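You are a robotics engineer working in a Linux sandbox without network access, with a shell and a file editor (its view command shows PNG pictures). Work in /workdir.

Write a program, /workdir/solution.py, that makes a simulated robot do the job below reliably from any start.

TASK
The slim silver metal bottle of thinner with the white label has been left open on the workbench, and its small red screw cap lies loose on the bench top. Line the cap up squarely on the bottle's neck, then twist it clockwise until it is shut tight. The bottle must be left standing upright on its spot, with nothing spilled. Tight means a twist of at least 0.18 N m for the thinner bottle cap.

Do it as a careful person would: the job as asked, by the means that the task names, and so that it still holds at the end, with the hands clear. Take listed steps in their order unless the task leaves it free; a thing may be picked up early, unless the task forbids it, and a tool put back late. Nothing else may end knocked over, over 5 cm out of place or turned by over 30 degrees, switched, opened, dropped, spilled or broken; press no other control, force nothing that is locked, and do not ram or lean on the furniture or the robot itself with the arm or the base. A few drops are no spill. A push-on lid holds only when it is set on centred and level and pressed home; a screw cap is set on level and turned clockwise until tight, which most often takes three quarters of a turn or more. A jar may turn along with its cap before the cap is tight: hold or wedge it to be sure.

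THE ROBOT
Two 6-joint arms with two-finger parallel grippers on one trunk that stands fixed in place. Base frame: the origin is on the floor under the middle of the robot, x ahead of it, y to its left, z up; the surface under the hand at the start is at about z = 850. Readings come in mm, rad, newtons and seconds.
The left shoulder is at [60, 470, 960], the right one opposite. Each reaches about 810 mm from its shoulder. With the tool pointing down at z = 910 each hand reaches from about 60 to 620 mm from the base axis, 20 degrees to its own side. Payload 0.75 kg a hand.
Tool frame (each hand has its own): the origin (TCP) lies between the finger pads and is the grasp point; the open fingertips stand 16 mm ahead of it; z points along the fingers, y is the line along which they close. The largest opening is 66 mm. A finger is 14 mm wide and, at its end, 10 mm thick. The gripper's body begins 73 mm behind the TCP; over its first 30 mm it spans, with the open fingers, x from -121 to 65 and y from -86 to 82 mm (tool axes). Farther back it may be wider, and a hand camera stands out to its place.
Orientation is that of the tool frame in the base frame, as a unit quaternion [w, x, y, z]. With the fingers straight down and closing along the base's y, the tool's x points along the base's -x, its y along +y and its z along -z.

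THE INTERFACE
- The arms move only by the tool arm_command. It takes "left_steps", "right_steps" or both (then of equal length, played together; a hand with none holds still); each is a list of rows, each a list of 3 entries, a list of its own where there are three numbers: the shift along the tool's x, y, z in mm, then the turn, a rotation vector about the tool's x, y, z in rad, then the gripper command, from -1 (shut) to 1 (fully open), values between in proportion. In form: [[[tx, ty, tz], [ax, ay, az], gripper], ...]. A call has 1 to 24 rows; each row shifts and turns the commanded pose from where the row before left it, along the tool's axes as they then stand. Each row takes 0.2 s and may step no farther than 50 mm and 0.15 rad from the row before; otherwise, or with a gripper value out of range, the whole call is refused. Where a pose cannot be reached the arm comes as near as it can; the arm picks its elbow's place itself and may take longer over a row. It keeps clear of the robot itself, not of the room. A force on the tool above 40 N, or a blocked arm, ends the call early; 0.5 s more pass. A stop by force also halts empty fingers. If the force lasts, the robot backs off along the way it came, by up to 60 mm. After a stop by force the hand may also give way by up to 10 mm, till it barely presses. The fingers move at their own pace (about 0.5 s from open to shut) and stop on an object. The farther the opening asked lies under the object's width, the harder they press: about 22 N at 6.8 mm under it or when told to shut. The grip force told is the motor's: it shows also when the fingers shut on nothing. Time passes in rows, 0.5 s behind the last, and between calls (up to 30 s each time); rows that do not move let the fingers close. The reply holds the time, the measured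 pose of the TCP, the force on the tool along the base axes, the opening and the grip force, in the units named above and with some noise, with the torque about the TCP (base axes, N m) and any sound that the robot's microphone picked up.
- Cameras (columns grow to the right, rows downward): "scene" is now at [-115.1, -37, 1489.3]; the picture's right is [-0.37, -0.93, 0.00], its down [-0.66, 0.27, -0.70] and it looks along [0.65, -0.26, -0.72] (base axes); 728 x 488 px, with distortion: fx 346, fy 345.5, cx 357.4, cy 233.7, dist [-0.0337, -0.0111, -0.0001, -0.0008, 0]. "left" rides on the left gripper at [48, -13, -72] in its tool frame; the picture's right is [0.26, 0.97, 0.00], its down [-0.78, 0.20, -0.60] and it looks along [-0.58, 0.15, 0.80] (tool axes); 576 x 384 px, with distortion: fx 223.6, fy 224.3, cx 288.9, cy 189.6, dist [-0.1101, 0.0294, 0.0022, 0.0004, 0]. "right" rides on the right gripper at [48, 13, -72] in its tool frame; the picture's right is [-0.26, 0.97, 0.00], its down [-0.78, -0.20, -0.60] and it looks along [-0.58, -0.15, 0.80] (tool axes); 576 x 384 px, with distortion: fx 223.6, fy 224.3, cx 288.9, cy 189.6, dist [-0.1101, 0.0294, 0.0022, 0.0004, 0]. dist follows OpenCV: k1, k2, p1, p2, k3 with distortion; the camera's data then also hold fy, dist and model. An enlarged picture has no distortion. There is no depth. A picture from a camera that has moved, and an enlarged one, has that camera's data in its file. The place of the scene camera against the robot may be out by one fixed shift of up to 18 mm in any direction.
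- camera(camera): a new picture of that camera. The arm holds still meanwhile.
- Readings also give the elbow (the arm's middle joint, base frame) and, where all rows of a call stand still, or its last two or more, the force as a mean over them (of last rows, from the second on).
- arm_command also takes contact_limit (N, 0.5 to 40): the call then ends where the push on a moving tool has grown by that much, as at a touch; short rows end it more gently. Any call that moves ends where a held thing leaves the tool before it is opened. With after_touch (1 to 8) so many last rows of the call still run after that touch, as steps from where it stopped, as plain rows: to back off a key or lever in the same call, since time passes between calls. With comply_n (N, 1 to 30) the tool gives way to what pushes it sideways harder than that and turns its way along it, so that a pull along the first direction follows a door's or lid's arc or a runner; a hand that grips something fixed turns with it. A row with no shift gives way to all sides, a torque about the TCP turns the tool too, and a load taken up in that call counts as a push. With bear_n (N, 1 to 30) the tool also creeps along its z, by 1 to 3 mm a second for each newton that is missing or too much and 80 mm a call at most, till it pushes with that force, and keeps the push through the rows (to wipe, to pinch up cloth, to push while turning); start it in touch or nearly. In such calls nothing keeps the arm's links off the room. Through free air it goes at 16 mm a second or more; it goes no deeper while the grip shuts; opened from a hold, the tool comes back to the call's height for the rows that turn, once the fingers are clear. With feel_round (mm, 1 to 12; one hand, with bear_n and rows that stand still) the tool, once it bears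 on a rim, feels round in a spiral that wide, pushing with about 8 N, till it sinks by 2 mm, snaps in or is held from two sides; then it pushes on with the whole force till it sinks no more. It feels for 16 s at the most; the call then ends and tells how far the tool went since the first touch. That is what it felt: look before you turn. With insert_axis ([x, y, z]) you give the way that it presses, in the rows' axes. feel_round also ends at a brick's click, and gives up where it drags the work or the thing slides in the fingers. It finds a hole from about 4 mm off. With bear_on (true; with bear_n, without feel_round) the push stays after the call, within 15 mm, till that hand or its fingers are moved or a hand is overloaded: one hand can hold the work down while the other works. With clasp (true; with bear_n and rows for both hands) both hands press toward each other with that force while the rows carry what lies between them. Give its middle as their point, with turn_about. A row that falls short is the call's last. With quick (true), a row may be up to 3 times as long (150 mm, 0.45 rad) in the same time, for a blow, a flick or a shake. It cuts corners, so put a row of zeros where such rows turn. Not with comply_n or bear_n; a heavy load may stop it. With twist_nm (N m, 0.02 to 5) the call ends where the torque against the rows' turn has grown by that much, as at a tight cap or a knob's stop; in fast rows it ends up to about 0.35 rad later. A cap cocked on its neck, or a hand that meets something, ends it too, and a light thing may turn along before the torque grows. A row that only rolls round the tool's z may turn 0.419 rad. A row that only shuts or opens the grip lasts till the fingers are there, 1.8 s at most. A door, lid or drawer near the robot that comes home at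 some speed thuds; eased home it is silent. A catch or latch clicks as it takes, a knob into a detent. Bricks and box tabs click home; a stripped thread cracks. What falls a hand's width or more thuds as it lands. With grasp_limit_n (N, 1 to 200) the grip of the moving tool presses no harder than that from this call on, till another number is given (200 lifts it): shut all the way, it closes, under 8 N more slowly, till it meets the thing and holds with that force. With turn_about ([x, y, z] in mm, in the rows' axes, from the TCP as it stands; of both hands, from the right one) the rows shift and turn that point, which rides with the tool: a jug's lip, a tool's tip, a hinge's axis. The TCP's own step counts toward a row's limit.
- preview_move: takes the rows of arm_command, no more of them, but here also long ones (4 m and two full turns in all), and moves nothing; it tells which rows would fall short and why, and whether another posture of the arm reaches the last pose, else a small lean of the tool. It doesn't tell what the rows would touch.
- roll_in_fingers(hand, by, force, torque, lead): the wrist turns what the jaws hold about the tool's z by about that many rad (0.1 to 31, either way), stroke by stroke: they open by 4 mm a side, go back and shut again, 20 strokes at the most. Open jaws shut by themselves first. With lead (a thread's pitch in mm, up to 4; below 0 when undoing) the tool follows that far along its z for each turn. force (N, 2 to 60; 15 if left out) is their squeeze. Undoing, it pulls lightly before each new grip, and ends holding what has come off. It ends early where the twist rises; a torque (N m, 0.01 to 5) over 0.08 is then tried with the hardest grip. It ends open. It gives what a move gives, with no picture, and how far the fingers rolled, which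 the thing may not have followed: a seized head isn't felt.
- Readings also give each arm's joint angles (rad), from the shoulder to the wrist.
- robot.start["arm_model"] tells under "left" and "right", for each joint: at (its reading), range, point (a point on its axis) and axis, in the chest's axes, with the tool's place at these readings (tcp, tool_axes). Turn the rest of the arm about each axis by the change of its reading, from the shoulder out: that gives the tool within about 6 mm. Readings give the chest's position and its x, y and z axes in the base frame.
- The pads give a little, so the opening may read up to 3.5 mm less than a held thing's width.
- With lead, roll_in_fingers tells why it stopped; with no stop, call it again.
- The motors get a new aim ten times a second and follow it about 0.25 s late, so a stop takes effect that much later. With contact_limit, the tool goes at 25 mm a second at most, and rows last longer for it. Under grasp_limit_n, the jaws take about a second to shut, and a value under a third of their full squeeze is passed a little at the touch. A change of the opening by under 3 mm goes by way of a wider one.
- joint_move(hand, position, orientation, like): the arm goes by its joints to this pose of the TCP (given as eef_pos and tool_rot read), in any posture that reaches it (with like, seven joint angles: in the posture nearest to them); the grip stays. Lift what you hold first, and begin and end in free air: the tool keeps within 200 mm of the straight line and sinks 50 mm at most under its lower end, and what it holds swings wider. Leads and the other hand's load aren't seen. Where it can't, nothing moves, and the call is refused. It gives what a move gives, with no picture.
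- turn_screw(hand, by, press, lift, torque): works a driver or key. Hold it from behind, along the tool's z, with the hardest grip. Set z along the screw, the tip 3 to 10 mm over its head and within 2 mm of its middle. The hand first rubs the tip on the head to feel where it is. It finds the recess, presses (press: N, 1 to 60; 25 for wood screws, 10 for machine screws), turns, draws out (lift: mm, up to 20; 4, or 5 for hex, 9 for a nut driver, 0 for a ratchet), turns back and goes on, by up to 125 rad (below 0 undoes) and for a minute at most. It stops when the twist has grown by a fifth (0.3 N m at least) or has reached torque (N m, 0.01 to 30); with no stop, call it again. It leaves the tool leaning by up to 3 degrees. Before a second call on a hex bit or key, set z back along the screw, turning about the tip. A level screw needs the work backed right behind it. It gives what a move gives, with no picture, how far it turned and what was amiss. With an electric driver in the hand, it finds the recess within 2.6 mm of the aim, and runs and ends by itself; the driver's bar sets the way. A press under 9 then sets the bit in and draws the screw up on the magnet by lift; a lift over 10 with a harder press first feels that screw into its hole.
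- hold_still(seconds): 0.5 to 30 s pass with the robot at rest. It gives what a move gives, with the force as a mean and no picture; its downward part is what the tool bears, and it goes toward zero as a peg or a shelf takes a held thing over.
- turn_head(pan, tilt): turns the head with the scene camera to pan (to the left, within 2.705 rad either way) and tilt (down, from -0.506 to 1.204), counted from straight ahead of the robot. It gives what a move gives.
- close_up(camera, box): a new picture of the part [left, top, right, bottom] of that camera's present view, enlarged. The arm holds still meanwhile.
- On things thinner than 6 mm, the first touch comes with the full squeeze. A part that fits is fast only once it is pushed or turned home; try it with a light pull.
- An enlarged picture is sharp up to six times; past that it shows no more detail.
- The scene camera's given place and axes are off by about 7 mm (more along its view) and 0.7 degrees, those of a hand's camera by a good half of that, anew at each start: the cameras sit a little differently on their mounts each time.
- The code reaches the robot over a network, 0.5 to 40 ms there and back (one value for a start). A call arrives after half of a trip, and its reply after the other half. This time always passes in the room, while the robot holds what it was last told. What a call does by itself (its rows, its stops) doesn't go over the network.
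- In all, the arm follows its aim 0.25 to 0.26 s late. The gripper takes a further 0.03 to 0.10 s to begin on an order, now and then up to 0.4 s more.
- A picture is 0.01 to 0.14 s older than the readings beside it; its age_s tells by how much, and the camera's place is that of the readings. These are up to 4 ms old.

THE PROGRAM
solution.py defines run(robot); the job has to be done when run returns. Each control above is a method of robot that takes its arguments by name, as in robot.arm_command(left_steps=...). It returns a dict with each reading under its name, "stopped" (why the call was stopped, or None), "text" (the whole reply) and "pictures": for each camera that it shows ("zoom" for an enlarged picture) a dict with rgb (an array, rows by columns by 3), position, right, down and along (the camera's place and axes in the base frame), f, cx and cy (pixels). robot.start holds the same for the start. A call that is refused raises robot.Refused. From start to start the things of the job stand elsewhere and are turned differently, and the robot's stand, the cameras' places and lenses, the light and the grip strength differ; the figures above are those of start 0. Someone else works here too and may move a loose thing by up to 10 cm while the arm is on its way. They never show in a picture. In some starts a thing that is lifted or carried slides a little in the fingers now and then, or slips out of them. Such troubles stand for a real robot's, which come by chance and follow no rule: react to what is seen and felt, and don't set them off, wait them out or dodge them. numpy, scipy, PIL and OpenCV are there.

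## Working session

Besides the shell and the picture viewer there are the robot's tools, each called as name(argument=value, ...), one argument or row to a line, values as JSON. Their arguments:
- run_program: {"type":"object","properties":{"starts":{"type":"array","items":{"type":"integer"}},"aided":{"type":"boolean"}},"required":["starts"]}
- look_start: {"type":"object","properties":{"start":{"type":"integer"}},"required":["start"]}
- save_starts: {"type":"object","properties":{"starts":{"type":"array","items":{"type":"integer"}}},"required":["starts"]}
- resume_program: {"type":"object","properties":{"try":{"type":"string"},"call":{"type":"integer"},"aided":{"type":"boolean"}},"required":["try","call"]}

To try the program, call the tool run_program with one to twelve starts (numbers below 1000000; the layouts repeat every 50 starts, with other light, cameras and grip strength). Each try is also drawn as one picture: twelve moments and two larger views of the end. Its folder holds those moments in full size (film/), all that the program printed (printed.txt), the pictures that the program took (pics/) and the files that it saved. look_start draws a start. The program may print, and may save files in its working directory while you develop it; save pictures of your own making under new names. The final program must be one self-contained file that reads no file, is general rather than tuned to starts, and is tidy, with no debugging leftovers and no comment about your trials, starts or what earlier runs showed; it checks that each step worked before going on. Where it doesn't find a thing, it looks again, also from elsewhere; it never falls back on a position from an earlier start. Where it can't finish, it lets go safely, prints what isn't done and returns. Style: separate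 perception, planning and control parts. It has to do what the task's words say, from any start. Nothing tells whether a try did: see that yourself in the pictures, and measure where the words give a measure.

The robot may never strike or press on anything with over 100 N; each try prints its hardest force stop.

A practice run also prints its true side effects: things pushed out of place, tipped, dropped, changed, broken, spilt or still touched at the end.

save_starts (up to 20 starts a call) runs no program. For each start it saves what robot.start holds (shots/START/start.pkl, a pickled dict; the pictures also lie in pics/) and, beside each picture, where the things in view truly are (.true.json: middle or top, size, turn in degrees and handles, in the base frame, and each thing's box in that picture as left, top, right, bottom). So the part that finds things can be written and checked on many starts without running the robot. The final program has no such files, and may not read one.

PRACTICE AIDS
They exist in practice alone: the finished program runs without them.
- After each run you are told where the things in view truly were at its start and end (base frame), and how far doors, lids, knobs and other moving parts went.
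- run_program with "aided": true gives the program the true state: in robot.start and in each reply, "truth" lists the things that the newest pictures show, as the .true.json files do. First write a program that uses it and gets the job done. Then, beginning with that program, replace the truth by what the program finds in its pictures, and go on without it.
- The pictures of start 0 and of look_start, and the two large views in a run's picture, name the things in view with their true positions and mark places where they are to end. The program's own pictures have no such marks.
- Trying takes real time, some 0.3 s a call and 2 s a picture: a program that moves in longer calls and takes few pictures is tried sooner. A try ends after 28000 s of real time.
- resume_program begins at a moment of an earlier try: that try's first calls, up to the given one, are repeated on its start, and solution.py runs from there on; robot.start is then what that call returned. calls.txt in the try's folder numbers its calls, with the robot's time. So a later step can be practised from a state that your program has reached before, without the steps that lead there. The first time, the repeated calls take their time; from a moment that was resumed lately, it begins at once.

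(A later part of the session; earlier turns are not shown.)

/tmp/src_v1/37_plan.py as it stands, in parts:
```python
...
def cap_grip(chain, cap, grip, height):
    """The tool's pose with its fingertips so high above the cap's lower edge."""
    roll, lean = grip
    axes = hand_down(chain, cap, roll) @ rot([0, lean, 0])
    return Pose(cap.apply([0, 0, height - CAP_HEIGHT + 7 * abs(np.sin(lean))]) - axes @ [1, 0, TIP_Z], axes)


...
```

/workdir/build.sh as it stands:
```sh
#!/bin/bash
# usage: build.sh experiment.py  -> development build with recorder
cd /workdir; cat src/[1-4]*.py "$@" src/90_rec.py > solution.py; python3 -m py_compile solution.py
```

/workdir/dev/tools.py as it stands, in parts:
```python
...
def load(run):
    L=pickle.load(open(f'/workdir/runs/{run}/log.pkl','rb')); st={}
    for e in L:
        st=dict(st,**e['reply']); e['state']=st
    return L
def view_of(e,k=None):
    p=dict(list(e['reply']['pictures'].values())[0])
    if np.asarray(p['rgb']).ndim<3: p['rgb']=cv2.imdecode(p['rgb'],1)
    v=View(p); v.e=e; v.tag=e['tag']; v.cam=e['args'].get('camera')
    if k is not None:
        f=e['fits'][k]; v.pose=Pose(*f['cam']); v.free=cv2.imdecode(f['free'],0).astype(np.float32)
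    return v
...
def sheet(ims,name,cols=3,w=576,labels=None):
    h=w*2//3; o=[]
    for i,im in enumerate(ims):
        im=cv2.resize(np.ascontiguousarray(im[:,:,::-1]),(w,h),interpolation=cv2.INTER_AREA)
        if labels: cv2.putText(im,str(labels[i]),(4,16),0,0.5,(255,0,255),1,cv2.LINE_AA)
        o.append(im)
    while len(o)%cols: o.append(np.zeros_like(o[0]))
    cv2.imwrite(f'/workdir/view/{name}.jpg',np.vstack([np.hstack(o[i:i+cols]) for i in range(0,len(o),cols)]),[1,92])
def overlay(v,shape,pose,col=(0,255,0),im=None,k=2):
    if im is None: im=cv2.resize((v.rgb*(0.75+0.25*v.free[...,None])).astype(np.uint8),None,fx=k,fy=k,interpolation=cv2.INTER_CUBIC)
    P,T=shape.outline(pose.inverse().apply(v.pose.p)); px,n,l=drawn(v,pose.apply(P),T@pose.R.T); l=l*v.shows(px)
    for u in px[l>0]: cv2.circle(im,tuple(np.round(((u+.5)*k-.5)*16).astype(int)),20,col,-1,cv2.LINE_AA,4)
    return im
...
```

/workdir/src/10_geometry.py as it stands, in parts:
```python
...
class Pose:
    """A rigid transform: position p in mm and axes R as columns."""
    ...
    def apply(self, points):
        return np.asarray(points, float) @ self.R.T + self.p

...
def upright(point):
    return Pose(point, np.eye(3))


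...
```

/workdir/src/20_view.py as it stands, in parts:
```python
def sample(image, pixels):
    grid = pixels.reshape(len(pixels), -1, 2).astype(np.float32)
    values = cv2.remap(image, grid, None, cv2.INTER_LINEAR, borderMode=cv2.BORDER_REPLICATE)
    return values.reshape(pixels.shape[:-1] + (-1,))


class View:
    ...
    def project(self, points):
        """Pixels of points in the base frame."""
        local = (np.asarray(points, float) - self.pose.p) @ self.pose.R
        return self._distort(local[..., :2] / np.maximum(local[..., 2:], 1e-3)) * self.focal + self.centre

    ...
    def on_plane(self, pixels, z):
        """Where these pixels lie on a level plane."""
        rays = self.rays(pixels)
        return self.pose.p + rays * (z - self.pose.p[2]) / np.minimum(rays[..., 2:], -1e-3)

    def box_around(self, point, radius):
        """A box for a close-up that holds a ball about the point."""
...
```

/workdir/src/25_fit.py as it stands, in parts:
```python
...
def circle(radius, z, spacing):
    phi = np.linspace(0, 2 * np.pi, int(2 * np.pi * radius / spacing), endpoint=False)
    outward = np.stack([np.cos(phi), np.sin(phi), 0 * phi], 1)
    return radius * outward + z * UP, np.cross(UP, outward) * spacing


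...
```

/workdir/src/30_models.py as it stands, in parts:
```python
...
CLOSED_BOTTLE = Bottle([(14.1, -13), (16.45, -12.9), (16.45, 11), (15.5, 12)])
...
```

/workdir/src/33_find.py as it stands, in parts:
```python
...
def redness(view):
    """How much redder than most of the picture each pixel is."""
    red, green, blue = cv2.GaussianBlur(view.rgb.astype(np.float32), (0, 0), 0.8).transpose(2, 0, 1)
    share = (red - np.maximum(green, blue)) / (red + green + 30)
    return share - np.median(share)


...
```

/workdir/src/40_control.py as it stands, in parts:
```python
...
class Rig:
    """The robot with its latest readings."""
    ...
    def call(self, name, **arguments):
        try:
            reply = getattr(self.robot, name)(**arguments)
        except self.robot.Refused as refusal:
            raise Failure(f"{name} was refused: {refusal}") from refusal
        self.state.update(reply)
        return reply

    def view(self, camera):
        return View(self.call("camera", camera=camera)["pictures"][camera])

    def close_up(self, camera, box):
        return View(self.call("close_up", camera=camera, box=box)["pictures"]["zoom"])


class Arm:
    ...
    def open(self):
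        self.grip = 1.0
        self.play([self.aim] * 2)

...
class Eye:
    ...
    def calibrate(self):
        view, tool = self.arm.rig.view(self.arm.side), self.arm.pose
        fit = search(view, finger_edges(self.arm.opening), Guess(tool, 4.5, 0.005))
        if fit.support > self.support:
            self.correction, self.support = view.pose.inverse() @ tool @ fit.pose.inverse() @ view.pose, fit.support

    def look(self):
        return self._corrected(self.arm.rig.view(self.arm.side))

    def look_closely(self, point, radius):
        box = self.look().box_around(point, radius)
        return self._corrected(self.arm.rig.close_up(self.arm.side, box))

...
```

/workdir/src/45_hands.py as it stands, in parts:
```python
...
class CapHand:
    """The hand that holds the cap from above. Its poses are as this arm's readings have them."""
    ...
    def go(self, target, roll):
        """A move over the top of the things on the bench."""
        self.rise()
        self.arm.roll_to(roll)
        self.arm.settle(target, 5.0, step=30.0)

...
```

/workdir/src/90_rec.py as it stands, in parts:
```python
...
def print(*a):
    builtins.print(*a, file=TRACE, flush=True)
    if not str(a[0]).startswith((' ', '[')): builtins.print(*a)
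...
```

View /workdir/view/a.jpg

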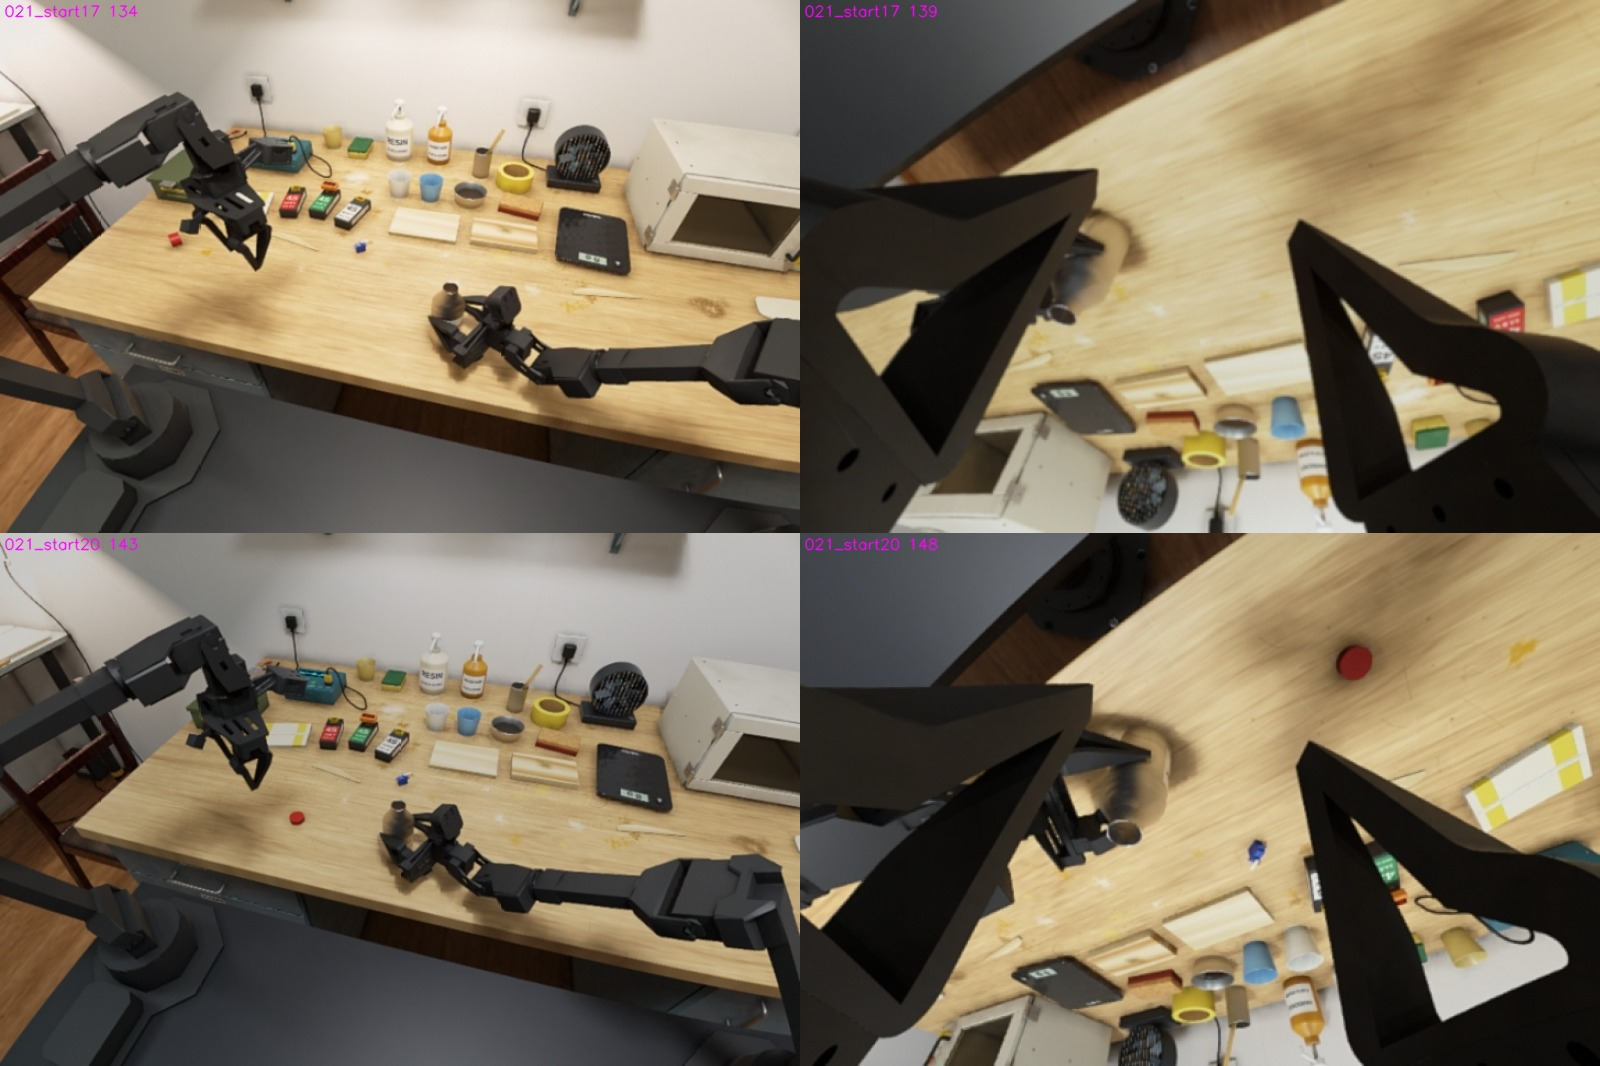

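```bash
cd /workdir && cat > dev/an12.py <<'E'
exec(open('/workdir/dev/tools.py').read())
ims=[];lab=[]
L=load('021_start16')
v=view_of(L[108]); prev=[e for e in L[:108] if e.get('fits') and e['args']['camera']=='right'][-1]['fits'][-1]
v.pose=Pose(*prev['cam']); P=Pose(*prev['pose'])
im=overlay(v,CLOSED_BOTTLE,P)
px=v.project(P.apply(circle(8.0,0,2.0)[0])); print(sample(redness(v),px).ravel(), np.median(redness(v)))
for u in px: cv2.circle(im,(int(2*u[0]),int(2*u[1])),1,(0,0,255),-1)
ims.append(im[400:720,420:900]); ims.append(view_of(L[111]).rgb)
L=load('021_start17'); v=view_of(L[134]); ims.append(cv2.resize(v.rgb[195:243,124:196],None,fx=8,fy=8,interpolation=cv2.INTER_CUBIC))
ims.append(view_of(L[97]).rgb)
sheet(ims,'a',2,700)
E
python3 dev/an12.py; awk '/close_bottle\/carry/{f=1} f{print; if(++n>16) exit}' runs/021_start10/trace.txt | cut -c1-150; grep -B8 -A6 "not where" runs/021_start10/trace.txt | cut -c1-150
```

```text
[-0.01 -0.01 -0.01 -0.01 -0.01 -0.01 -0.01 -0.01 -0.01 -0.01 -0.02 -0.01  0.02  0.05  0.07  0.12  0.14  0.14  0.09  0.01 -0.04 -0.04 -0.04 -0.04 -0.03] 0.0
[62 t=62] close_bottle/carry
     [62] truth thinner bottle [443.0, -37.0, 928.0] tilt 1 yaw 152.0
     [63] BOTTLE sup 0.64 merit 275 p [443.  -26.7 989.5] tilt [1.3 2.8] d [-0.5 -0.6  0.1]
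     [64] truth thinner bottle [423.0, 11.0, 933.0] tilt 1 yaw 155.0
     [65] BOTTLE sup 0.65 merit 271 p [422.8  20.2 994.4] tilt [1.2 2.4] d [ 0.1 -0.5 -5.1]
     [66] truth thinner bottle [401.0, 57.0, 921.0] tilt 3 yaw 160.0
     [67] BOTTLE sup 0.40 merit 91 p [397.8  69.5 995.3] tilt [-0.8  4.8] d [-2.4  0.5 -7. ]
Setting the bottle down: the bottle is not where it was expected.
[68 t=68] close_bottle/carry/set_down
     [68] truth thinner bottle [402.0, 58.0, 920.0] tilt 0 yaw 159.0
     [68] truth thinner bottle cap [376.0, 311.0, 883.0] tilt 0 yaw -70.0
     lower 3 calls, rests [ 2.4  1.1 18.7]
     [72] BOTTLE sup 0.62 merit 238 p [401.5  67.3 980.3] tilt [0.5 2.6] d [ 1.3 -1.7 -1.2]
     [74] BOTTLE sup 0.65 merit 268 p [401.4  67.2 979.6] tilt [0.5 2.6] d [-0.1 -0.1 -0.6]
     shut right 58.2 32.5
     [77] BOTTLE sup 0.65 merit 260 p [401.3  67.3 980.7] tilt [0.4 2.4] d [-0.1  0.2  1.1]
     [78] truth thinner bottle [403.0, 59.0, 931.0] tilt 0 yaw 159.0
     held [ 1.1 -0.2  4.8] [1.1 0.1]
[62 t=62] close_bottle/carry
     [62] truth thinner bottle [443.0, -37.0, 928.0] tilt 1 yaw 152.0
     [63] BOTTLE sup 0.64 merit 275 p [443.  -26.7 989.5] tilt [1.3 2.8] d [-0.5 -0.6  0.1]
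     [64] truth thinner bottle [423.0, 11.0, 933.0] tilt 1 yaw 155.0
     [65] BOTTLE sup 0.65 merit 271 p [422.8  20.2 994.4] tilt [1.2 2.4] d [ 0.1 -0.5 -5.1]
     [66] truth thinner bottle [401.0, 57.0, 921.0] tilt 3 yaw 160.0
     [67] BOTTLE sup 0.40 merit 91 p [397.8  69.5 995.3] tilt [-0.8  4.8] d [-2.4  0.5 -7. ]
Setting the bottle down: the bottle is not where it was expected.
[68 t=68] close_bottle/carry/set_down
     [68] truth thinner bottle [402.0, 58.0, 920.0] tilt 0 yaw 159.0
     [68] truth thinner bottle cap [376.0, 311.0, 883.0] tilt 0 yaw -70.0
     lower 3 calls, rests [ 2.4  1.1 18.7]
     [72] BOTTLE sup 0.62 merit 238 p [401.5  67.3 980.3] tilt [0.5 2.6] d [ 1.3 -1.7 -1.2]
     [74] BOTTLE sup 0.65 merit 268 p [401.4  67.2 979.6] tilt [0.5 2.6] d [-0.1 -0.1 -0.6]
```

View /workdir/view/a.jpg

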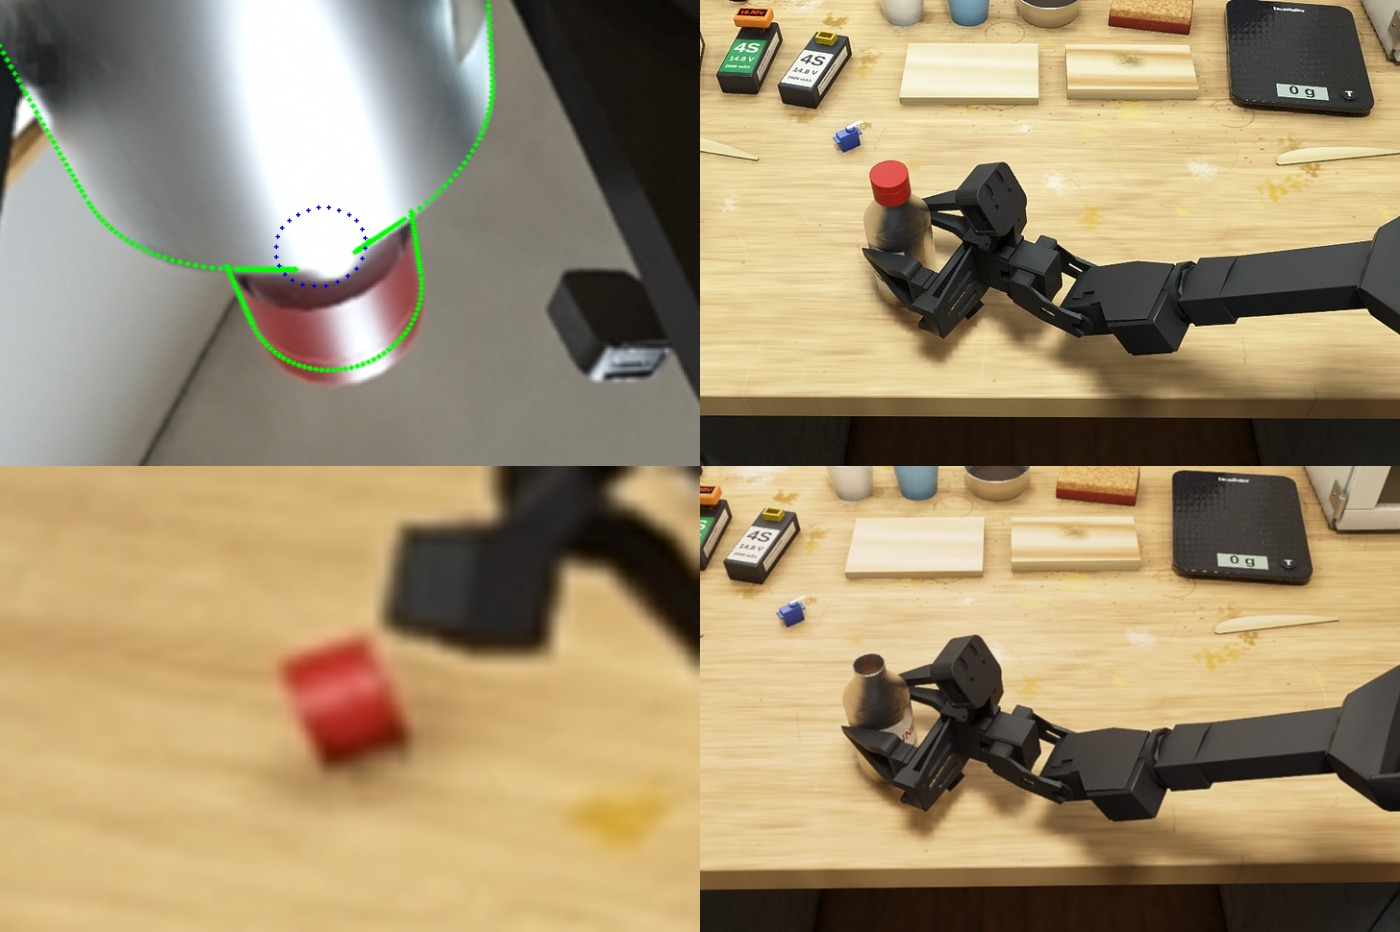

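```bash
cd /workdir && cat > dev/exp8.py <<'E'
class Job:
    pass
for n in 'hold_bottle fetch_cap close_bottle return_bottle check_result recover let_go prepare survey'.split(): setattr(Job,n,lambda s:0)
def run(robot):
    rig=Rig(robot); hand=CapHand(rig.left); hand.eye.calibrate()
    print('range',hand.chain.limits.round(2).tolist())
    rig.call('turn_head',pan=0.7,tilt=0.8); v=rig.view('scene'); p=np.array([470,720,866.])
    rig.close_up('scene',v.box_around(p,60))
    for roll in (0.0,1.3,2.6,-1.3,-2.6):
        hand.go(cap_grip(hand.chain,upright(p),(roll,0),110),roll)
        v=hand.eye.look()
        _,_,st,mid=cv2.connectedComponentsWithStats(((redness(v)>0.12)*v.free).astype(np.uint8))
        q=min((v.on_plane(m,866) for m,a in zip(mid[1:],st[1:,4]) if a>200),key=lambda q:np.linalg.norm(q-p)); print('cap at',q); p=q
        hand.eye.look_closely(p,35)
E
./build.sh dev/exp8.py; sed -n 90,97p runs/021_start17/calls.txt | cut -c1-150
```

```text
90 93.7 s arm_command
91 99.1 s arm_command
92 99.8 s arm_command
93 102.0 s arm_command
94 102.0 s camera
95 103.0 s turn_head
96 103.0 s camera
97 103.1 s close_up
```

resume_program(
  try="021_start17",
  call=93,
  aided=true,
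)

```text
start 17: the program ran to its end; ended at 149 s after 25 calls; force stops 0; side effects: thinner bottle was pushed out of place; thinner bottle is still touched; picture: runs/022_start17/film.png
truly, at the start (base frame, mm): thinner bottle middle [450.0, -86.0, 920.0], turned -59.0 degrees; thinner bottle cap middle [350.0, 120.0, 856.0], turned -90.0 degrees; plywood wing rib middle [565.0, -299.0, 851.0], turned -82.0 degrees; blue servo middle [575.0, 265.0, 863.0], turned -55.0 degrees
truly, at the end (base frame, mm): thinner bottle middle [371.0, 130.0, 920.0], turned -40.0 degrees; thinner bottle cap middle [366.0, 284.0, 856.0], turned 14.0 degrees; blue servo middle [575.0, 265.0, 863.0], turned -55.0 degrees; top drawer middle [463.0, 675.0, 711.0], slid to 0.0 (shut 0.0, open 380.0); battery box lid middle [733.0, 830.0, 921.0], turned to -0.0 degrees (shut 0.0, open 105.0); steel battery box middle [743.0, 830.0, 888.0], turned -90.0 degrees; plywood panel middle [705.0, 130.0, 856.0], turned -90.0 degrees; glued foam panel middle [680.0, 635.0, 857.0], turned -76.0 degrees; plywood wing rib middle [576.0, 438.0, 851.0], turned -102.0 degrees; white flight pack middle [700.0, 324.0, 869.0], turned -104.0 degrees; second drawer middle [461.0, 675.0, 554.0], slid to 0.0 (shut 0.0, open 380.0); spruce block middle [705.0, -70.0, 859.0], turned -90.0 degrees
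truly, parts that move: bench scale tare button slides from 0 (shut) to 2 (open) mm: -0 at the start, -0 to -0 on the way, -0 at the end; top drawer slides from 0 (shut) to 380 (open) mm: 0 at the start, 0 to 0 on the way, 0 at the end; battery box lid turns from 0 (shut) to 105 (open) degrees: -0 at the start, -0 to -0 on the way, -0 at the end; second drawer slides from 0 (shut) to 380 (open) mm: 0 at the start, 0 to 0 on the way, 0 at the end; charger mode dial turns from -40 (shut) to 40 (open) degrees: 40 at the start, 40 to 40 on the way, 40 at the end; charger start button slides from 0 (shut) to 2 (open) mm: -0 at the start, -0 to -0 on the way, -0 at the end
range [[-3.05, 3.05], [-1.82, 1.22], [0.03, 3.11], [-3.05, 3.05], [-1.83, 2.2], [-3.05, 3.05]]
cap at [ 646.1 1090.5  866. ]
CRASH File "solution.py", line 1091, in g | try: return f(self, *a, **k) | ~^^^^^^^^^^^^^^^ | File "solution.py", line 729, in settle | raise Failure(f"the {self.side} arm does not settle") | <run_path>.Failure: the left arm does not settle
calls 26 sim 149 real 108 cpu 6
```

```bash
cd /workdir; ls; ls src dev runs; wc -l src/*; cat build.sh; cat src/10_geometry.py src/20_view.py
```

```text
__pycache__
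build.sh
dev
pics
runs
shots
solution.py
src
start0
view
dev:
an1.py
an10.py
an11.py
an12.py
an2.py
an3.py
an4.py
an5.py
an6.py
an7.py
an8.py
an9.py
base.py
bench.pkl
bl.py
common.py
ev1.py
ev2.py
ev3.py
exp1.py
exp2.py
exp3.py
exp4.py
exp5.py
exp6.py
exp7.py
exp8.py
label.py
mkbench.py
neck.py
new1.py
p.sh
prof.py
sc1.py
tools.py

runs:
004_start0
005_start0
006_start0
007_start0
008_start0
008_start3
008_start7
009_start22
010_start0
011_start3
012_start3
013_start3
014_start3
015_start3
016_start0
016_start3
017_start0
017_start3
018_start0
018_start3
019_start1
019_start11
019_start12
019_start2
019_start22
019_start36
019_start4
019_start47
019_start5
019_start6
019_start7
019_start8
020_start10
020_start13
020_start14
020_start15
020_start16
020_start17
020_start18
020_start19
020_start20
020_start21
020_start36
020_start9
021_start10
021_start13
021_start14
021_start15
021_start16
021_start17
021_start18
021_start19
021_start20
021_start21
021_start36
021_start9
022_start17

src:
10_geometry.py
20_view.py
25_fit.py
30_models.py
33_find.py
37_plan.py
40_control.py
45_hands.py
50_job.py
90_rec.py
  119 src/10_geometry.py
   86 src/20_view.py
  193 src/25_fit.py
   69 src/30_models.py
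   51 src/33_find.py
  102 src/37_plan.py
  173 src/40_control.py
  241 src/45_hands.py
  164 src/50_job.py
   89 src/90_rec.py
 1287 total
#!/bin/bash
# usage: build.sh experiment.py  -> development build with recorder
cd /workdir; cat src/[1-4]*.py "$@" src/90_rec.py > solution.py; python3 -m py_compile solution.py
import functools

import cv2
import numpy as np
from scipy import ndimage, optimize
from scipy.spatial.transform import Rotation

UP = np.array([0.0, 0.0, 1.0])
DOWNWARD = np.diag([-1.0, 1.0, -1.0])


def unit(v):
    v = np.asarray(v, float)
    return v / np.linalg.norm(v, axis=-1, keepdims=True)


def rot(vector):
    return Rotation.from_rotvec(vector).as_matrix()


def rotvec(matrix):
    return Rotation.from_matrix(matrix).as_rotvec()


def swing(a, b):
    """The smallest rotation that takes direction a to direction b."""
    axis = np.cross(unit(a), unit(b))
    return rot(axis / max(np.linalg.norm(axis), 1e-12) * angle(a, b))


def angle(a, b):
    return float(np.arctan2(np.linalg.norm(np.cross(a, b)), np.dot(a, b)))


class Pose:
    """A rigid transform: position p in mm and axes R as columns."""

    def __init__(self, p, R):
        self.p, self.R = np.array(p, float), np.array(R, float)

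    def __matmul__(self, other):
        return Pose(self.p + self.R @ other.p, self.R @ other.R)

    def inverse(self):
        return Pose(-self.R.T @ self.p, self.R.T)

    def apply(self, points):
        return np.asarray(points, float) @ self.R.T + self.p

    def shifted(self, by):
        return Pose(self.p + by, self.R)

    def toward(self, other, part):
        return Pose(self.p + part * (other.p - self.p), self.R @ rot(part * rotvec(self.R.T @ other.R)))


def upright(point):
    return Pose(point, np.eye(3))


def flat_distance(a, b):
    return float(np.hypot(*(np.asarray(a)[:2] - np.asarray(b)[:2])))


class Chain:
    """Kinematics of one arm, from the model that the robot gives."""

    JOINTS = [0, 1, 3, 4, 5, 6]

    def __init__(self, start, side):
        model = start["arm_model"][side]
        chest = np.array(start["chest position"], float)
        self.at = np.array(model["at"])[self.JOINTS]
        self.points = np.array(model["point"])[self.JOINTS] + chest
        self.axes = unit(np.array(model["axis"])[self.JOINTS])
        self.limits = np.array(model["range"])[self.JOINTS]
        self.tool = Pose(model["tcp"] + chest, rot(rotvec(np.array(model["tool_axes"]).T)))
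        self.shoulder = self.points[1]

    def forward(self, q):
        """The tool's pose and the Jacobian at joint angles q."""
        frame, axes, points = Pose(np.zeros(3), np.eye(3)), [], []
        for axis, point, R in zip(self.axes, self.points, rot(self.axes * (q - self.at)[:, None])):
            axes.append(frame.R @ axis)
            points.append(frame.apply(point))
            frame = frame @ Pose(point - R @ point, R)
        tool = frame @ self.tool
        return tool, np.vstack([np.cross(axes, tool.p - np.array(points)).T, np.array(axes).T])

    def inverse(self, pose, seed):
        """The joint angles nearest to seed that bring the tool to pose."""
        q = np.array(seed, float)
        weight = np.array([1, 1, 1, 200, 200, 200.0])
        for _ in range(60):
            tool, J = self.forward(q)
            error = weight * np.r_[pose.p - tool.p, rotvec(pose.R @ tool.R.T)]
            J = weight[:, None] * J
            step = np.linalg.solve(J.T @ J + 4.0 * np.eye(6), J.T @ error)
            q += step * min(1.0, 0.3 / max(np.abs(step).max(), 1e-9))
            if np.abs(step).max() < 1e-5:
                break
        return q

    def heading(self, point):
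        """The direction from the shoulder to a point, as an angle about the vertical."""
        return float(np.arctan2(point[1] - self.shoulder[1], point[0] - self.shoulder[0]))

    def posture(self, pose):
        """Joint angles for a pose, with the elbow up and the forearm not rolled."""
        heading = self.heading(pose.p)
        roll = np.arctan2(pose.R[1, 1], pose.R[0, 1]) - np.pi / 2 - heading
        wrist = [0.0, -0.8 - 2.0 * pose.R[2, 2], (roll + np.pi) % (2 * np.pi) - np.pi]
        return self.inverse(pose, [*self.inverse(pose, [-heading, 0.2, 1.8, *wrist])[:3], *wrist])

    def reaches(self, pose):
        """Whether the pose is in easy reach: no joint at its end, and the elbow still bent."""
        q = self.posture(pose)
        inside = ((q > self.limits[:, 0] + 0.1) & (q < self.limits[:, 1] - 0.1)).all() and q[2] > 0.4
        return bool(inside and np.linalg.norm(self.forward(q)[0].p - pose.p) < 1.0)


def sample(image, pixels):
    grid = pixels.reshape(len(pixels), -1, 2).astype(np.float32)
    values = cv2.remap(image, grid, None, cv2.INTER_LINEAR, borderMode=cv2.BORDER_REPLICATE)
    return values.reshape(pixels.shape[:-1] + (-1,))


class View:
    """A picture with its camera."""

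    def __init__(self, picture):
        self.rgb = np.asarray(picture["rgb"])
        axes = np.stack([picture["right"], picture["down"], picture["along"]], 1)
        self.pose = Pose(picture["position"], rot(rotvec(axes)))
        self.focal = np.array([picture["f"], picture.get("fy", picture["f"])], float)
        self.centre = np.array([picture["cx"], picture["cy"]], float)
        self.dist = np.array(picture.get("dist", np.zeros(5)), float)
        self.size = np.array(self.rgb.shape[1::-1])
        self.tones = np.log(self.rgb.astype(np.float32) + 40)
        self.free = np.pad(np.ones(self.size[::-1] - 6, np.float32), 3)
        self._fields = {}

    def edges(self):
        """Each pixel's edge direction, as a doubled angle. Its length is near 1 on a sharp edge and near 0 elsewhere."""
        smooth = cv2.GaussianBlur(self.tones, (0, 0), 1.0)
        gx, gy = (cv2.Sobel(smooth, cv2.CV_32F, *order) / 8 for order in ((1, 0), (0, 1)))
        xx, xy, yy = (gx * gx).sum(2), (gx * gy).sum(2), (gy * gy).sum(2)
        slope, phi = np.sqrt(xx + yy), 0.5 * np.arctan2(2 * xy, xx - yy)
        pixels, across = np.dstack(np.indices(slope.shape)[::-1]), 3 * np.dstack([np.cos(phi), np.sin(phi)])
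        beside = sample(slope, pixels + across) + sample(slope, pixels - across)
        sharpness = np.clip(2 - beside / (slope[..., None] + 1e-4), 0, 1)
        return np.dstack([xx - yy, 2 * xy]) / (xx + yy + 0.02 ** 2)[..., None] * sharpness

    def agreement(self, pixels, normals, blur):
        """How well the picture's edges run along the given ones, from -1 to 1."""
        if blur not in self._fields:
            self._fields[blur] = cv2.GaussianBlur(self.edges, (0, 0), blur)
        found, nx, ny = sample(self._fields[blur], pixels), normals[..., 0], normals[..., 1]
        return found[..., 0] * (nx * nx - ny * ny) + found[..., 1] * 2 * nx * ny

    def _distort(self, xy):
        k1, k2, p1, p2, k3 = self.dist
        x, y = xy[..., 0], xy[..., 1]
        r2 = np.minimum(x * x + y * y, 4.0)
        gain = 1 + r2 * (k1 + r2 * (k2 + r2 * k3))
        return np.stack([x * gain + 2 * p1 * x * y + p2 * (r2 + 2 * x * x),
                         y * gain + p1 * (r2 + 2 * y * y) + 2 * p2 * x * y], -1)

    def project(self, points):
        """Pixels of points in the base frame."""
        local = (np.asarray(points, float) - self.pose.p) @ self.pose.R
        return self._distort(local[..., :2] / np.maximum(local[..., 2:], 1e-3)) * self.focal + self.centre

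    def shows(self, pixels):
        """Whether these pixels lie in the part of the picture that is not blocked."""
        return sample(self.free, pixels)[..., 0] > 0.99

    def block(self, points):
        """Leave out the part of the picture that a convex body with these corners covers."""
        hull = cv2.convexHull(np.clip(self.project(points), -9000, 9000).round().astype(np.int32))
        cv2.fillConvexPoly(self.free, hull, 0.0)

    def rays(self, pixels):
        """Directions in the base frame of these pixels."""
        seen = (np.asarray(pixels, float) - self.centre) / self.focal
        xy = seen.copy()
        for _ in range(20):
            xy += seen - self._distort(xy)
        return unit(np.concatenate([xy, np.ones_like(xy[..., :1])], -1) @ self.pose.R.T)

    def on_plane(self, pixels, z):
        """Where these pixels lie on a level plane."""
        rays = self.rays(pixels)
        return self.pose.p + rays * (z - self.pose.p[2]) / np.minimum(rays[..., 2:], -1e-3)

    def box_around(self, point, radius):
        """A box for a close-up that holds a ball about the point."""
        middle = self.project(point)
        ball = point + radius * np.vstack([self.pose.R.T[:2], -self.pose.R.T[:2]])
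        reach = np.abs(self.project(ball) - middle).max(0)
        aspect = self.size / self.size[1]
        half = np.clip((reach / aspect).max(), self.size[1] / 12, self.size[1] / 2) * aspect
        middle = np.clip(middle, half, self.size - half)
        return [int(round(v)) for v in (*(middle - half), *(middle + half))]
```

```bash
cd /workdir; cat src/25_fit.py src/30_models.py
```

```text
CHANCE = 0.25


def circle(radius, z, spacing):
    phi = np.linspace(0, 2 * np.pi, int(2 * np.pi * radius / spacing), endpoint=False)
    outward = np.stack([np.cos(phi), np.sin(phi), 0 * phi], 1)
    return radius * outward + z * UP, np.cross(UP, outward) * spacing


def line(a, b, spacing):
    way = np.subtract(b, a)
    count = max(1, int(np.linalg.norm(way) / spacing))
    return a + (np.arange(count)[:, None] + 0.5) / count * way, np.tile(way / count, (count, 1))


def joined(parts):
    return tuple(map(np.vstack, zip(*parts)))


class Shape:
    """A thing's edges, as points and the steps between them."""

    def __init__(self, parts=()):
        self.parts = list(parts)

    def outline(self, eye):
        """The edges that show from the eye."""
        return joined(self.parts)

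    def marks(self, view, pose):
        """What else in the picture speaks for a pose, in pixels of edge."""
        return 0.0

    def rivals(self, view, pose):
        """Rows of poses that are easily taken for this one."""
        return []


class Lathe(Shape):
    """A solid of revolution about z. The profile runs as (radius, z) from the foot to the top."""

    def __init__(self, profile, spacing, parts=()):
        super().__init__(parts)
        self.profile, self.spacing = np.array(profile, float), spacing
        self.radius = self.profile[:, 0].max()
        run = unit(np.diff(self.profile, axis=0))
        self.normals = np.vstack([[0, -1], np.stack([run[:, 1], -run[:, 0]], 1), [0, 1]])

    def hides(self, points, eye):
        """Whether the solid lies between the eye and each point."""
        r, z = self.profile.T
        ways = np.linspace(1.0, np.sqrt(np.ptp(z) + self.radius), 24)[:, None] ** 2
        samples = points[:, None] + unit(eye - points)[:, None] * ways
        inside = np.hypot(samples[..., 0], samples[..., 1]) < np.interp(samples[..., 2], z, r) - 0.3
        return (inside & (samples[..., 2] > z[0] + 0.3) & (samples[..., 2] < z[-1] - 0.3)).any(1)

    def outline(self, eye):
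        away, bearing = max(np.hypot(eye[0], eye[1]), 1e-6), np.arctan2(eye[1], eye[0])
        parts = list(self.parts)
        for k, (r, z) in enumerate(self.profile):
            points, steps = circle(r, z, self.spacing)
            below, above = [nr * (points[:, :2] @ eye[:2] / r - r) + nz * (eye[2] - z) > 0
                            for nr, nz in self.normals[k:k + 2]]
            parts.append((points[below != above], steps[below != above]))
        for (r0, z0), (r1, z1), (nr, nz) in zip(self.profile, self.profile[1:], self.normals[1:]):
            cosine = (nr * r0 + nz * (z0 - eye[2])) / (nr * away)
            for phi in bearing + np.arccos(cosine) * np.array([-1, 1]) if abs(cosine) < 1 else ():
                ends = [[r * np.cos(phi), r * np.sin(phi), z] for r, z in ((r0, z0), (r1, z1))]
                parts.append(line(*ends, self.spacing))
        points, steps = joined(parts)
        shown = ~self.hides(points, eye)
        return points[shown], steps[shown]


def drawn(view, points, steps):
    """Pixels, normals and lengths in the picture of edge points."""
    pixels = view.project(points)
    along = (view.project(points + 0.05 * steps) - pixels) / 0.05 + 1e-9
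    return pixels, unit(along)[..., ::-1] * [1, -1], np.linalg.norm(along, axis=-1)


def nearest_edges(view, pixels, normals, reach):
    """How far along each normal the best edge lies, and its contrast."""
    offsets = np.arange(-reach - 3, reach + 3.01, 0.5)
    along = (normals[:, ::-1] * [1, -1])[:, None, None] * np.arange(-2, 2.1)[:, None]
    strip = pixels[:, None, None] + normals[:, None, None] * offsets[:, None, None] + along
    profile = sample(view.tones, strip).mean(2)
    slope = np.linalg.norm(ndimage.gaussian_filter1d(profile, 1.6, axis=1, order=1, mode="nearest"), axis=2) * 2
    peak = (slope[:, 1:-1] >= slope[:, :-2]) & (slope[:, 1:-1] > slope[:, 2:]) & (np.abs(offsets[1:-1]) <= reach)
    merit = np.sqrt(slope[:, 1:-1]) * peak * np.exp(-(offsets[1:-1] / reach) ** 2)
    best, rows = merit.argmax(1) + 1, np.arange(len(pixels))
    before, top, after = (slope[rows, best + k] for k in (-1, 0, 1))
    fine = np.clip(0.5 * (before - after) / np.minimum(before - 2 * top + after, -1e-6), -1, 1)
    return offsets[best] + 0.5 * fine, top * peak.any(1)


class Guess:
    """A pose that is good to about shift mm and turn rad."""

    def __init__(self, pose, shift, turn):
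        self.pose, self.spread = pose, np.r_[np.broadcast_to(shift, 3), np.broadcast_to(turn, 3)]

    def drift(self, pose):
        return np.r_[pose.p - self.pose.p, rotvec(pose.R @ self.pose.R.T)]


class Fit:
    """A shape's pose, fitted to the edges of a picture from a start.

    support tells how well the outline agrees with the picture, from 0 to 1; merit ranks rival fits.
    """

    def __init__(self, view, shape, guess, start, reaches=(5, 3, 2, 2)):
        self.view, self.shape, self.pose = view, shape, start
        self.support, self.merit = 0.0, -np.inf
        points, pixels, normals, lengths = self._outline()
        for reach in reaches:
            if len(points) < 12:
                return
            moved = view.project(points[:, None] + 0.05 * np.eye(3)) - pixels[:, None]
            slope = (moved * normals[:, None]).sum(2) / 0.05
            J = np.hstack([slope, np.cross(points - self.pose.p, slope)])
            offset, contrast = nearest_edges(view, pixels, normals, reach)
            trust, step = np.minimum(lengths / 3, 1) * contrast ** 2 / (contrast ** 2 + 0.02 ** 2), np.zeros(6)
            pull = guess.drift(self.pose) / guess.spread ** 2
            for scale in np.array([1.0, 0.6, 0.4, 0.3, 0.3]) * reach:
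                weight = trust / (1 + ((offset - J @ step) / scale) ** 2) ** 2 / (1 + scale ** 2)
                step = np.linalg.solve(J.T @ (J * weight[:, None]) + np.diag(guess.spread ** -2),
                                       J.T @ (weight * offset) - pull)
            self.pose = Pose(self.pose.p + step[:3], rot(step[3:]) @ self.pose.R)
            points, pixels, normals, lengths = self._outline()
        if len(points) >= 12:
            self.support = float(np.average(view.agreement(pixels, normals, 0.6), weights=lengths))
            self.merit = ((self.support - CHANCE) * lengths.sum() + shape.marks(view, self.pose)
                          - 2 * ((guess.drift(self.pose) / guess.spread) ** 2).sum())

    def _outline(self):
        points, steps = self.shape.outline(self.pose.inverse().apply(self.view.pose.p))
        points = self.pose.apply(points)
        pixels, normals, lengths = drawn(self.view, points, steps @ self.pose.R.T)
        return [values[self.view.shows(pixels)] for values in (points, pixels, normals, lengths)]


def best_of(fits):
    return max(fits, key=lambda fit: fit.merit)


class Template:
    """A few outline points of a shape, to try many poses near one pose quickly."""

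    def __init__(self, view, shape, pose, count=80):
        points, steps = (part @ pose.R.T for part in shape.outline(pose.inverse().apply(view.pose.p)))
        pixels, normals, lengths = drawn(view, pose.p + points, steps)
        run = np.cumsum(np.minimum(lengths, 8) * np.where(view.shows(pixels), 1.0, 0.3))
        even = np.searchsorted(run, np.linspace(0, run[-1], count + 2)[1:-1])
        self.view, self.pose, self.points, self.normals = view, pose, points[even], normals[even]

    def moved(self, move):
        return Pose(self.pose.p + move[:3], rot(move[3:]) @ self.pose.R)

    def best(self, moves, blur, count, apart=2.5):
        """The best of these moves (shift and turn), whose outlines lie so many pixels apart, with their scores."""
        pixels = self.view.project(self.points @ rot(-moves[:, 3:]) + (self.pose.p + moves[:, :3])[:, None])
        shown = self.view.shows(pixels)
        scores = (self.view.agreement(pixels, self.normals, blur) * shown).mean(1)
        rest, chosen = np.argsort(-scores)[:1000], []
        across = np.einsum("mpk,pk->mp", pixels, self.normals)
        while len(rest) and len(chosen) < count:
            chosen.append(rest[0])
            rest = rest[np.abs(across[rest] - across[rest[0]]) @ shown[rest[0]] > apart * shown[rest[0]].sum()]
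        return moves[chosen], scores[chosen]


def search(view, shape, guess, hints=()):
    """The best fit of a shape near a guess. Hints are further poses to start from."""
    template, random = Template(view, shape, guess.pose), np.random.default_rng(0)
    moves = random.normal(size=(int(2000 + 600 * guess.spread[:3].max()), 6)) * guess.spread
    for blur, count, scatter in ((4.0, 60, 0.25), (2.5, 30, 0.1)):
        moves = np.repeat(template.best(moves, blur, count)[0], 40, 0)
        moves += random.normal(size=moves.shape) * guess.spread * scatter
    fits = [Fit(view, shape, guess, template.moved(move)) for move in template.best(moves, 1.5, 6)[0]]
    fits += [Fit(view, shape, guess, start, (12, 8, 5, 3, 2, 2)) for start in (guess.pose, *hints)]
    for _ in range(2):
        best = best_of(fits)
        template = Template(view, shape, best.pose)
        for shifts in shape.rivals(view, best.pose):
            moves = template.best(np.hstack([shifts, 0 * shifts]), 2.5, 2)[0]
            fits += [Fit(view, shape, guess, template.moved(move), (8, 5, 3, 2, 2)) for move in moves]
        if best_of(fits).merit < best.merit + 10:
            break
    return best_of(fits)


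BENCH_Z = 850.0
WORK_AREA = np.array([[170.0, -330.0], [650.0, 330.0]])
FULL_OPENING = 66.0
TIP_Z = 16.0
BOTTLE_HEIGHT = 140.0
CAP_HEIGHT = 12.0


class Bottle(Lathe):
    """The bottle up to its neck, with a top of its own. Its origin is the middle of its mouth."""

    BODY = [(28.4, -BOTTLE_HEIGHT), (30, -138.4), (30, -40), (14.1, -15)]
    LABEL_Z, LABEL_HALF_ANGLE = (-55.5, -120.0), 1.18

    def __init__(self, top, parts=()):
        super().__init__(self.BODY + top, 1.0, parts)
        x, y = self.radius * np.cos(self.LABEL_HALF_ANGLE), self.radius * np.sin(self.LABEL_HALF_ANGLE)
        rims = joined(circle(self.radius, z, 2.5) for z in self.LABEL_Z)
        sides = [line(*(np.array([x, side, z]) for z in self.LABEL_Z), 4.0) for side in (-y, y)]
        self.label = joined([[part[rims[0][:, 0] > x] for part in rims], *sides])

    def marks(self, view, pose):
        """The edges of the label, whichever way it faces."""
        turns = rot(np.arange(0, 2 * np.pi, 0.03)[:, None] * UP) @ pose.R.T
        points, steps, outward = (part @ turns for part in (*self.label, unit(self.label[0] * [1, 1, 0])))
        pixels, normals, lengths = drawn(view, points + pose.p, steps)
        facing = (unit(view.pose.p - pose.p - points) * outward).sum(-1) > 0.25
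        return ((view.agreement(pixels, normals, 0.6) - CHANCE) * lengths * facing * view.shows(pixels)).sum(1).max()

    def rivals(self, view, pose):
        """Shifts that widen the outline to one side: the label's edge passes for the side of a farther bottle."""
        to_eye = view.pose.p - pose.apply([0, 0, -25])
        side = unit(np.cross(pose.R[:, 2], to_eye)) * self.radius
        by, rise = (grid.reshape(-1, 1) for grid in np.meshgrid(np.arange(3.0, 45.0, 0.7), np.linspace(-0.4, 0.4, 13)))
        return [by * (unit(to_eye + way) + rise * UP) for way in (-side, side)]


BOTTLE = Bottle([(14.1, 0)], [circle(13.0, 0.0, 0.6)])
CLOSED_BOTTLE = Bottle([(14.1, -13), (16.45, -12.9), (16.45, 11), (15.5, 12)])

# The cap's origin is the middle of its top. Less of its side shows while it lies on the bench.
LYING_CAP = Lathe([(16.45, -CAP_HEIGHT), (16.45, -1), (15.5, 0)], 0.6)
LIFTED_CAP = Lathe([(16.45, -25), (16.45, -1), (15.5, 0)], 0.6)


def finger_edges(opening):
    """The edges of both fingertips that a hand's camera sees against the background, in the tool frame."""
    parts = []
    for side in (-1, 1):
        near, far = (np.array([x, side * opening / 2, TIP_Z]) for x in (8.5, -1.1))
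        back = near + [0, side * 1.74, 0]
        far_way, back_way = np.array([-0.345, side * 0.091, -1]), np.array([0.203, side * 0.425, -1])
        parts += [line(near + 0.12 * (far - near), near + 0.88 * (far - near), 0.7),
                  line(far + far_way, far + 28 * far_way, 0.7), line(back + back_way, back + 22 * back_way, 0.7)]
    return Shape(parts)


def finger_hull(opening, side, margin=1.0):
    """Corners of a convex body that holds one finger, in the tool frame."""
    return np.array([[x, side * (opening / 2 + out), TIP_Z - back] for back in (-margin, 15, 35, 55)
                     for x in (-1.1 - 0.345 * back - margin, 8.5 + 0.203 * back + margin)
                     for out in (0.091 * back - margin, 1.74 + 0.425 * back + margin)])


def cap_hull(margin=1.0):
    """Corners of a convex body that holds the lifted cap."""
    return np.vstack([circle(LIFTED_CAP.radius + margin, z, 3.0)[0] for z in (margin, LIFTED_CAP.profile[0, 1] - margin)])
```

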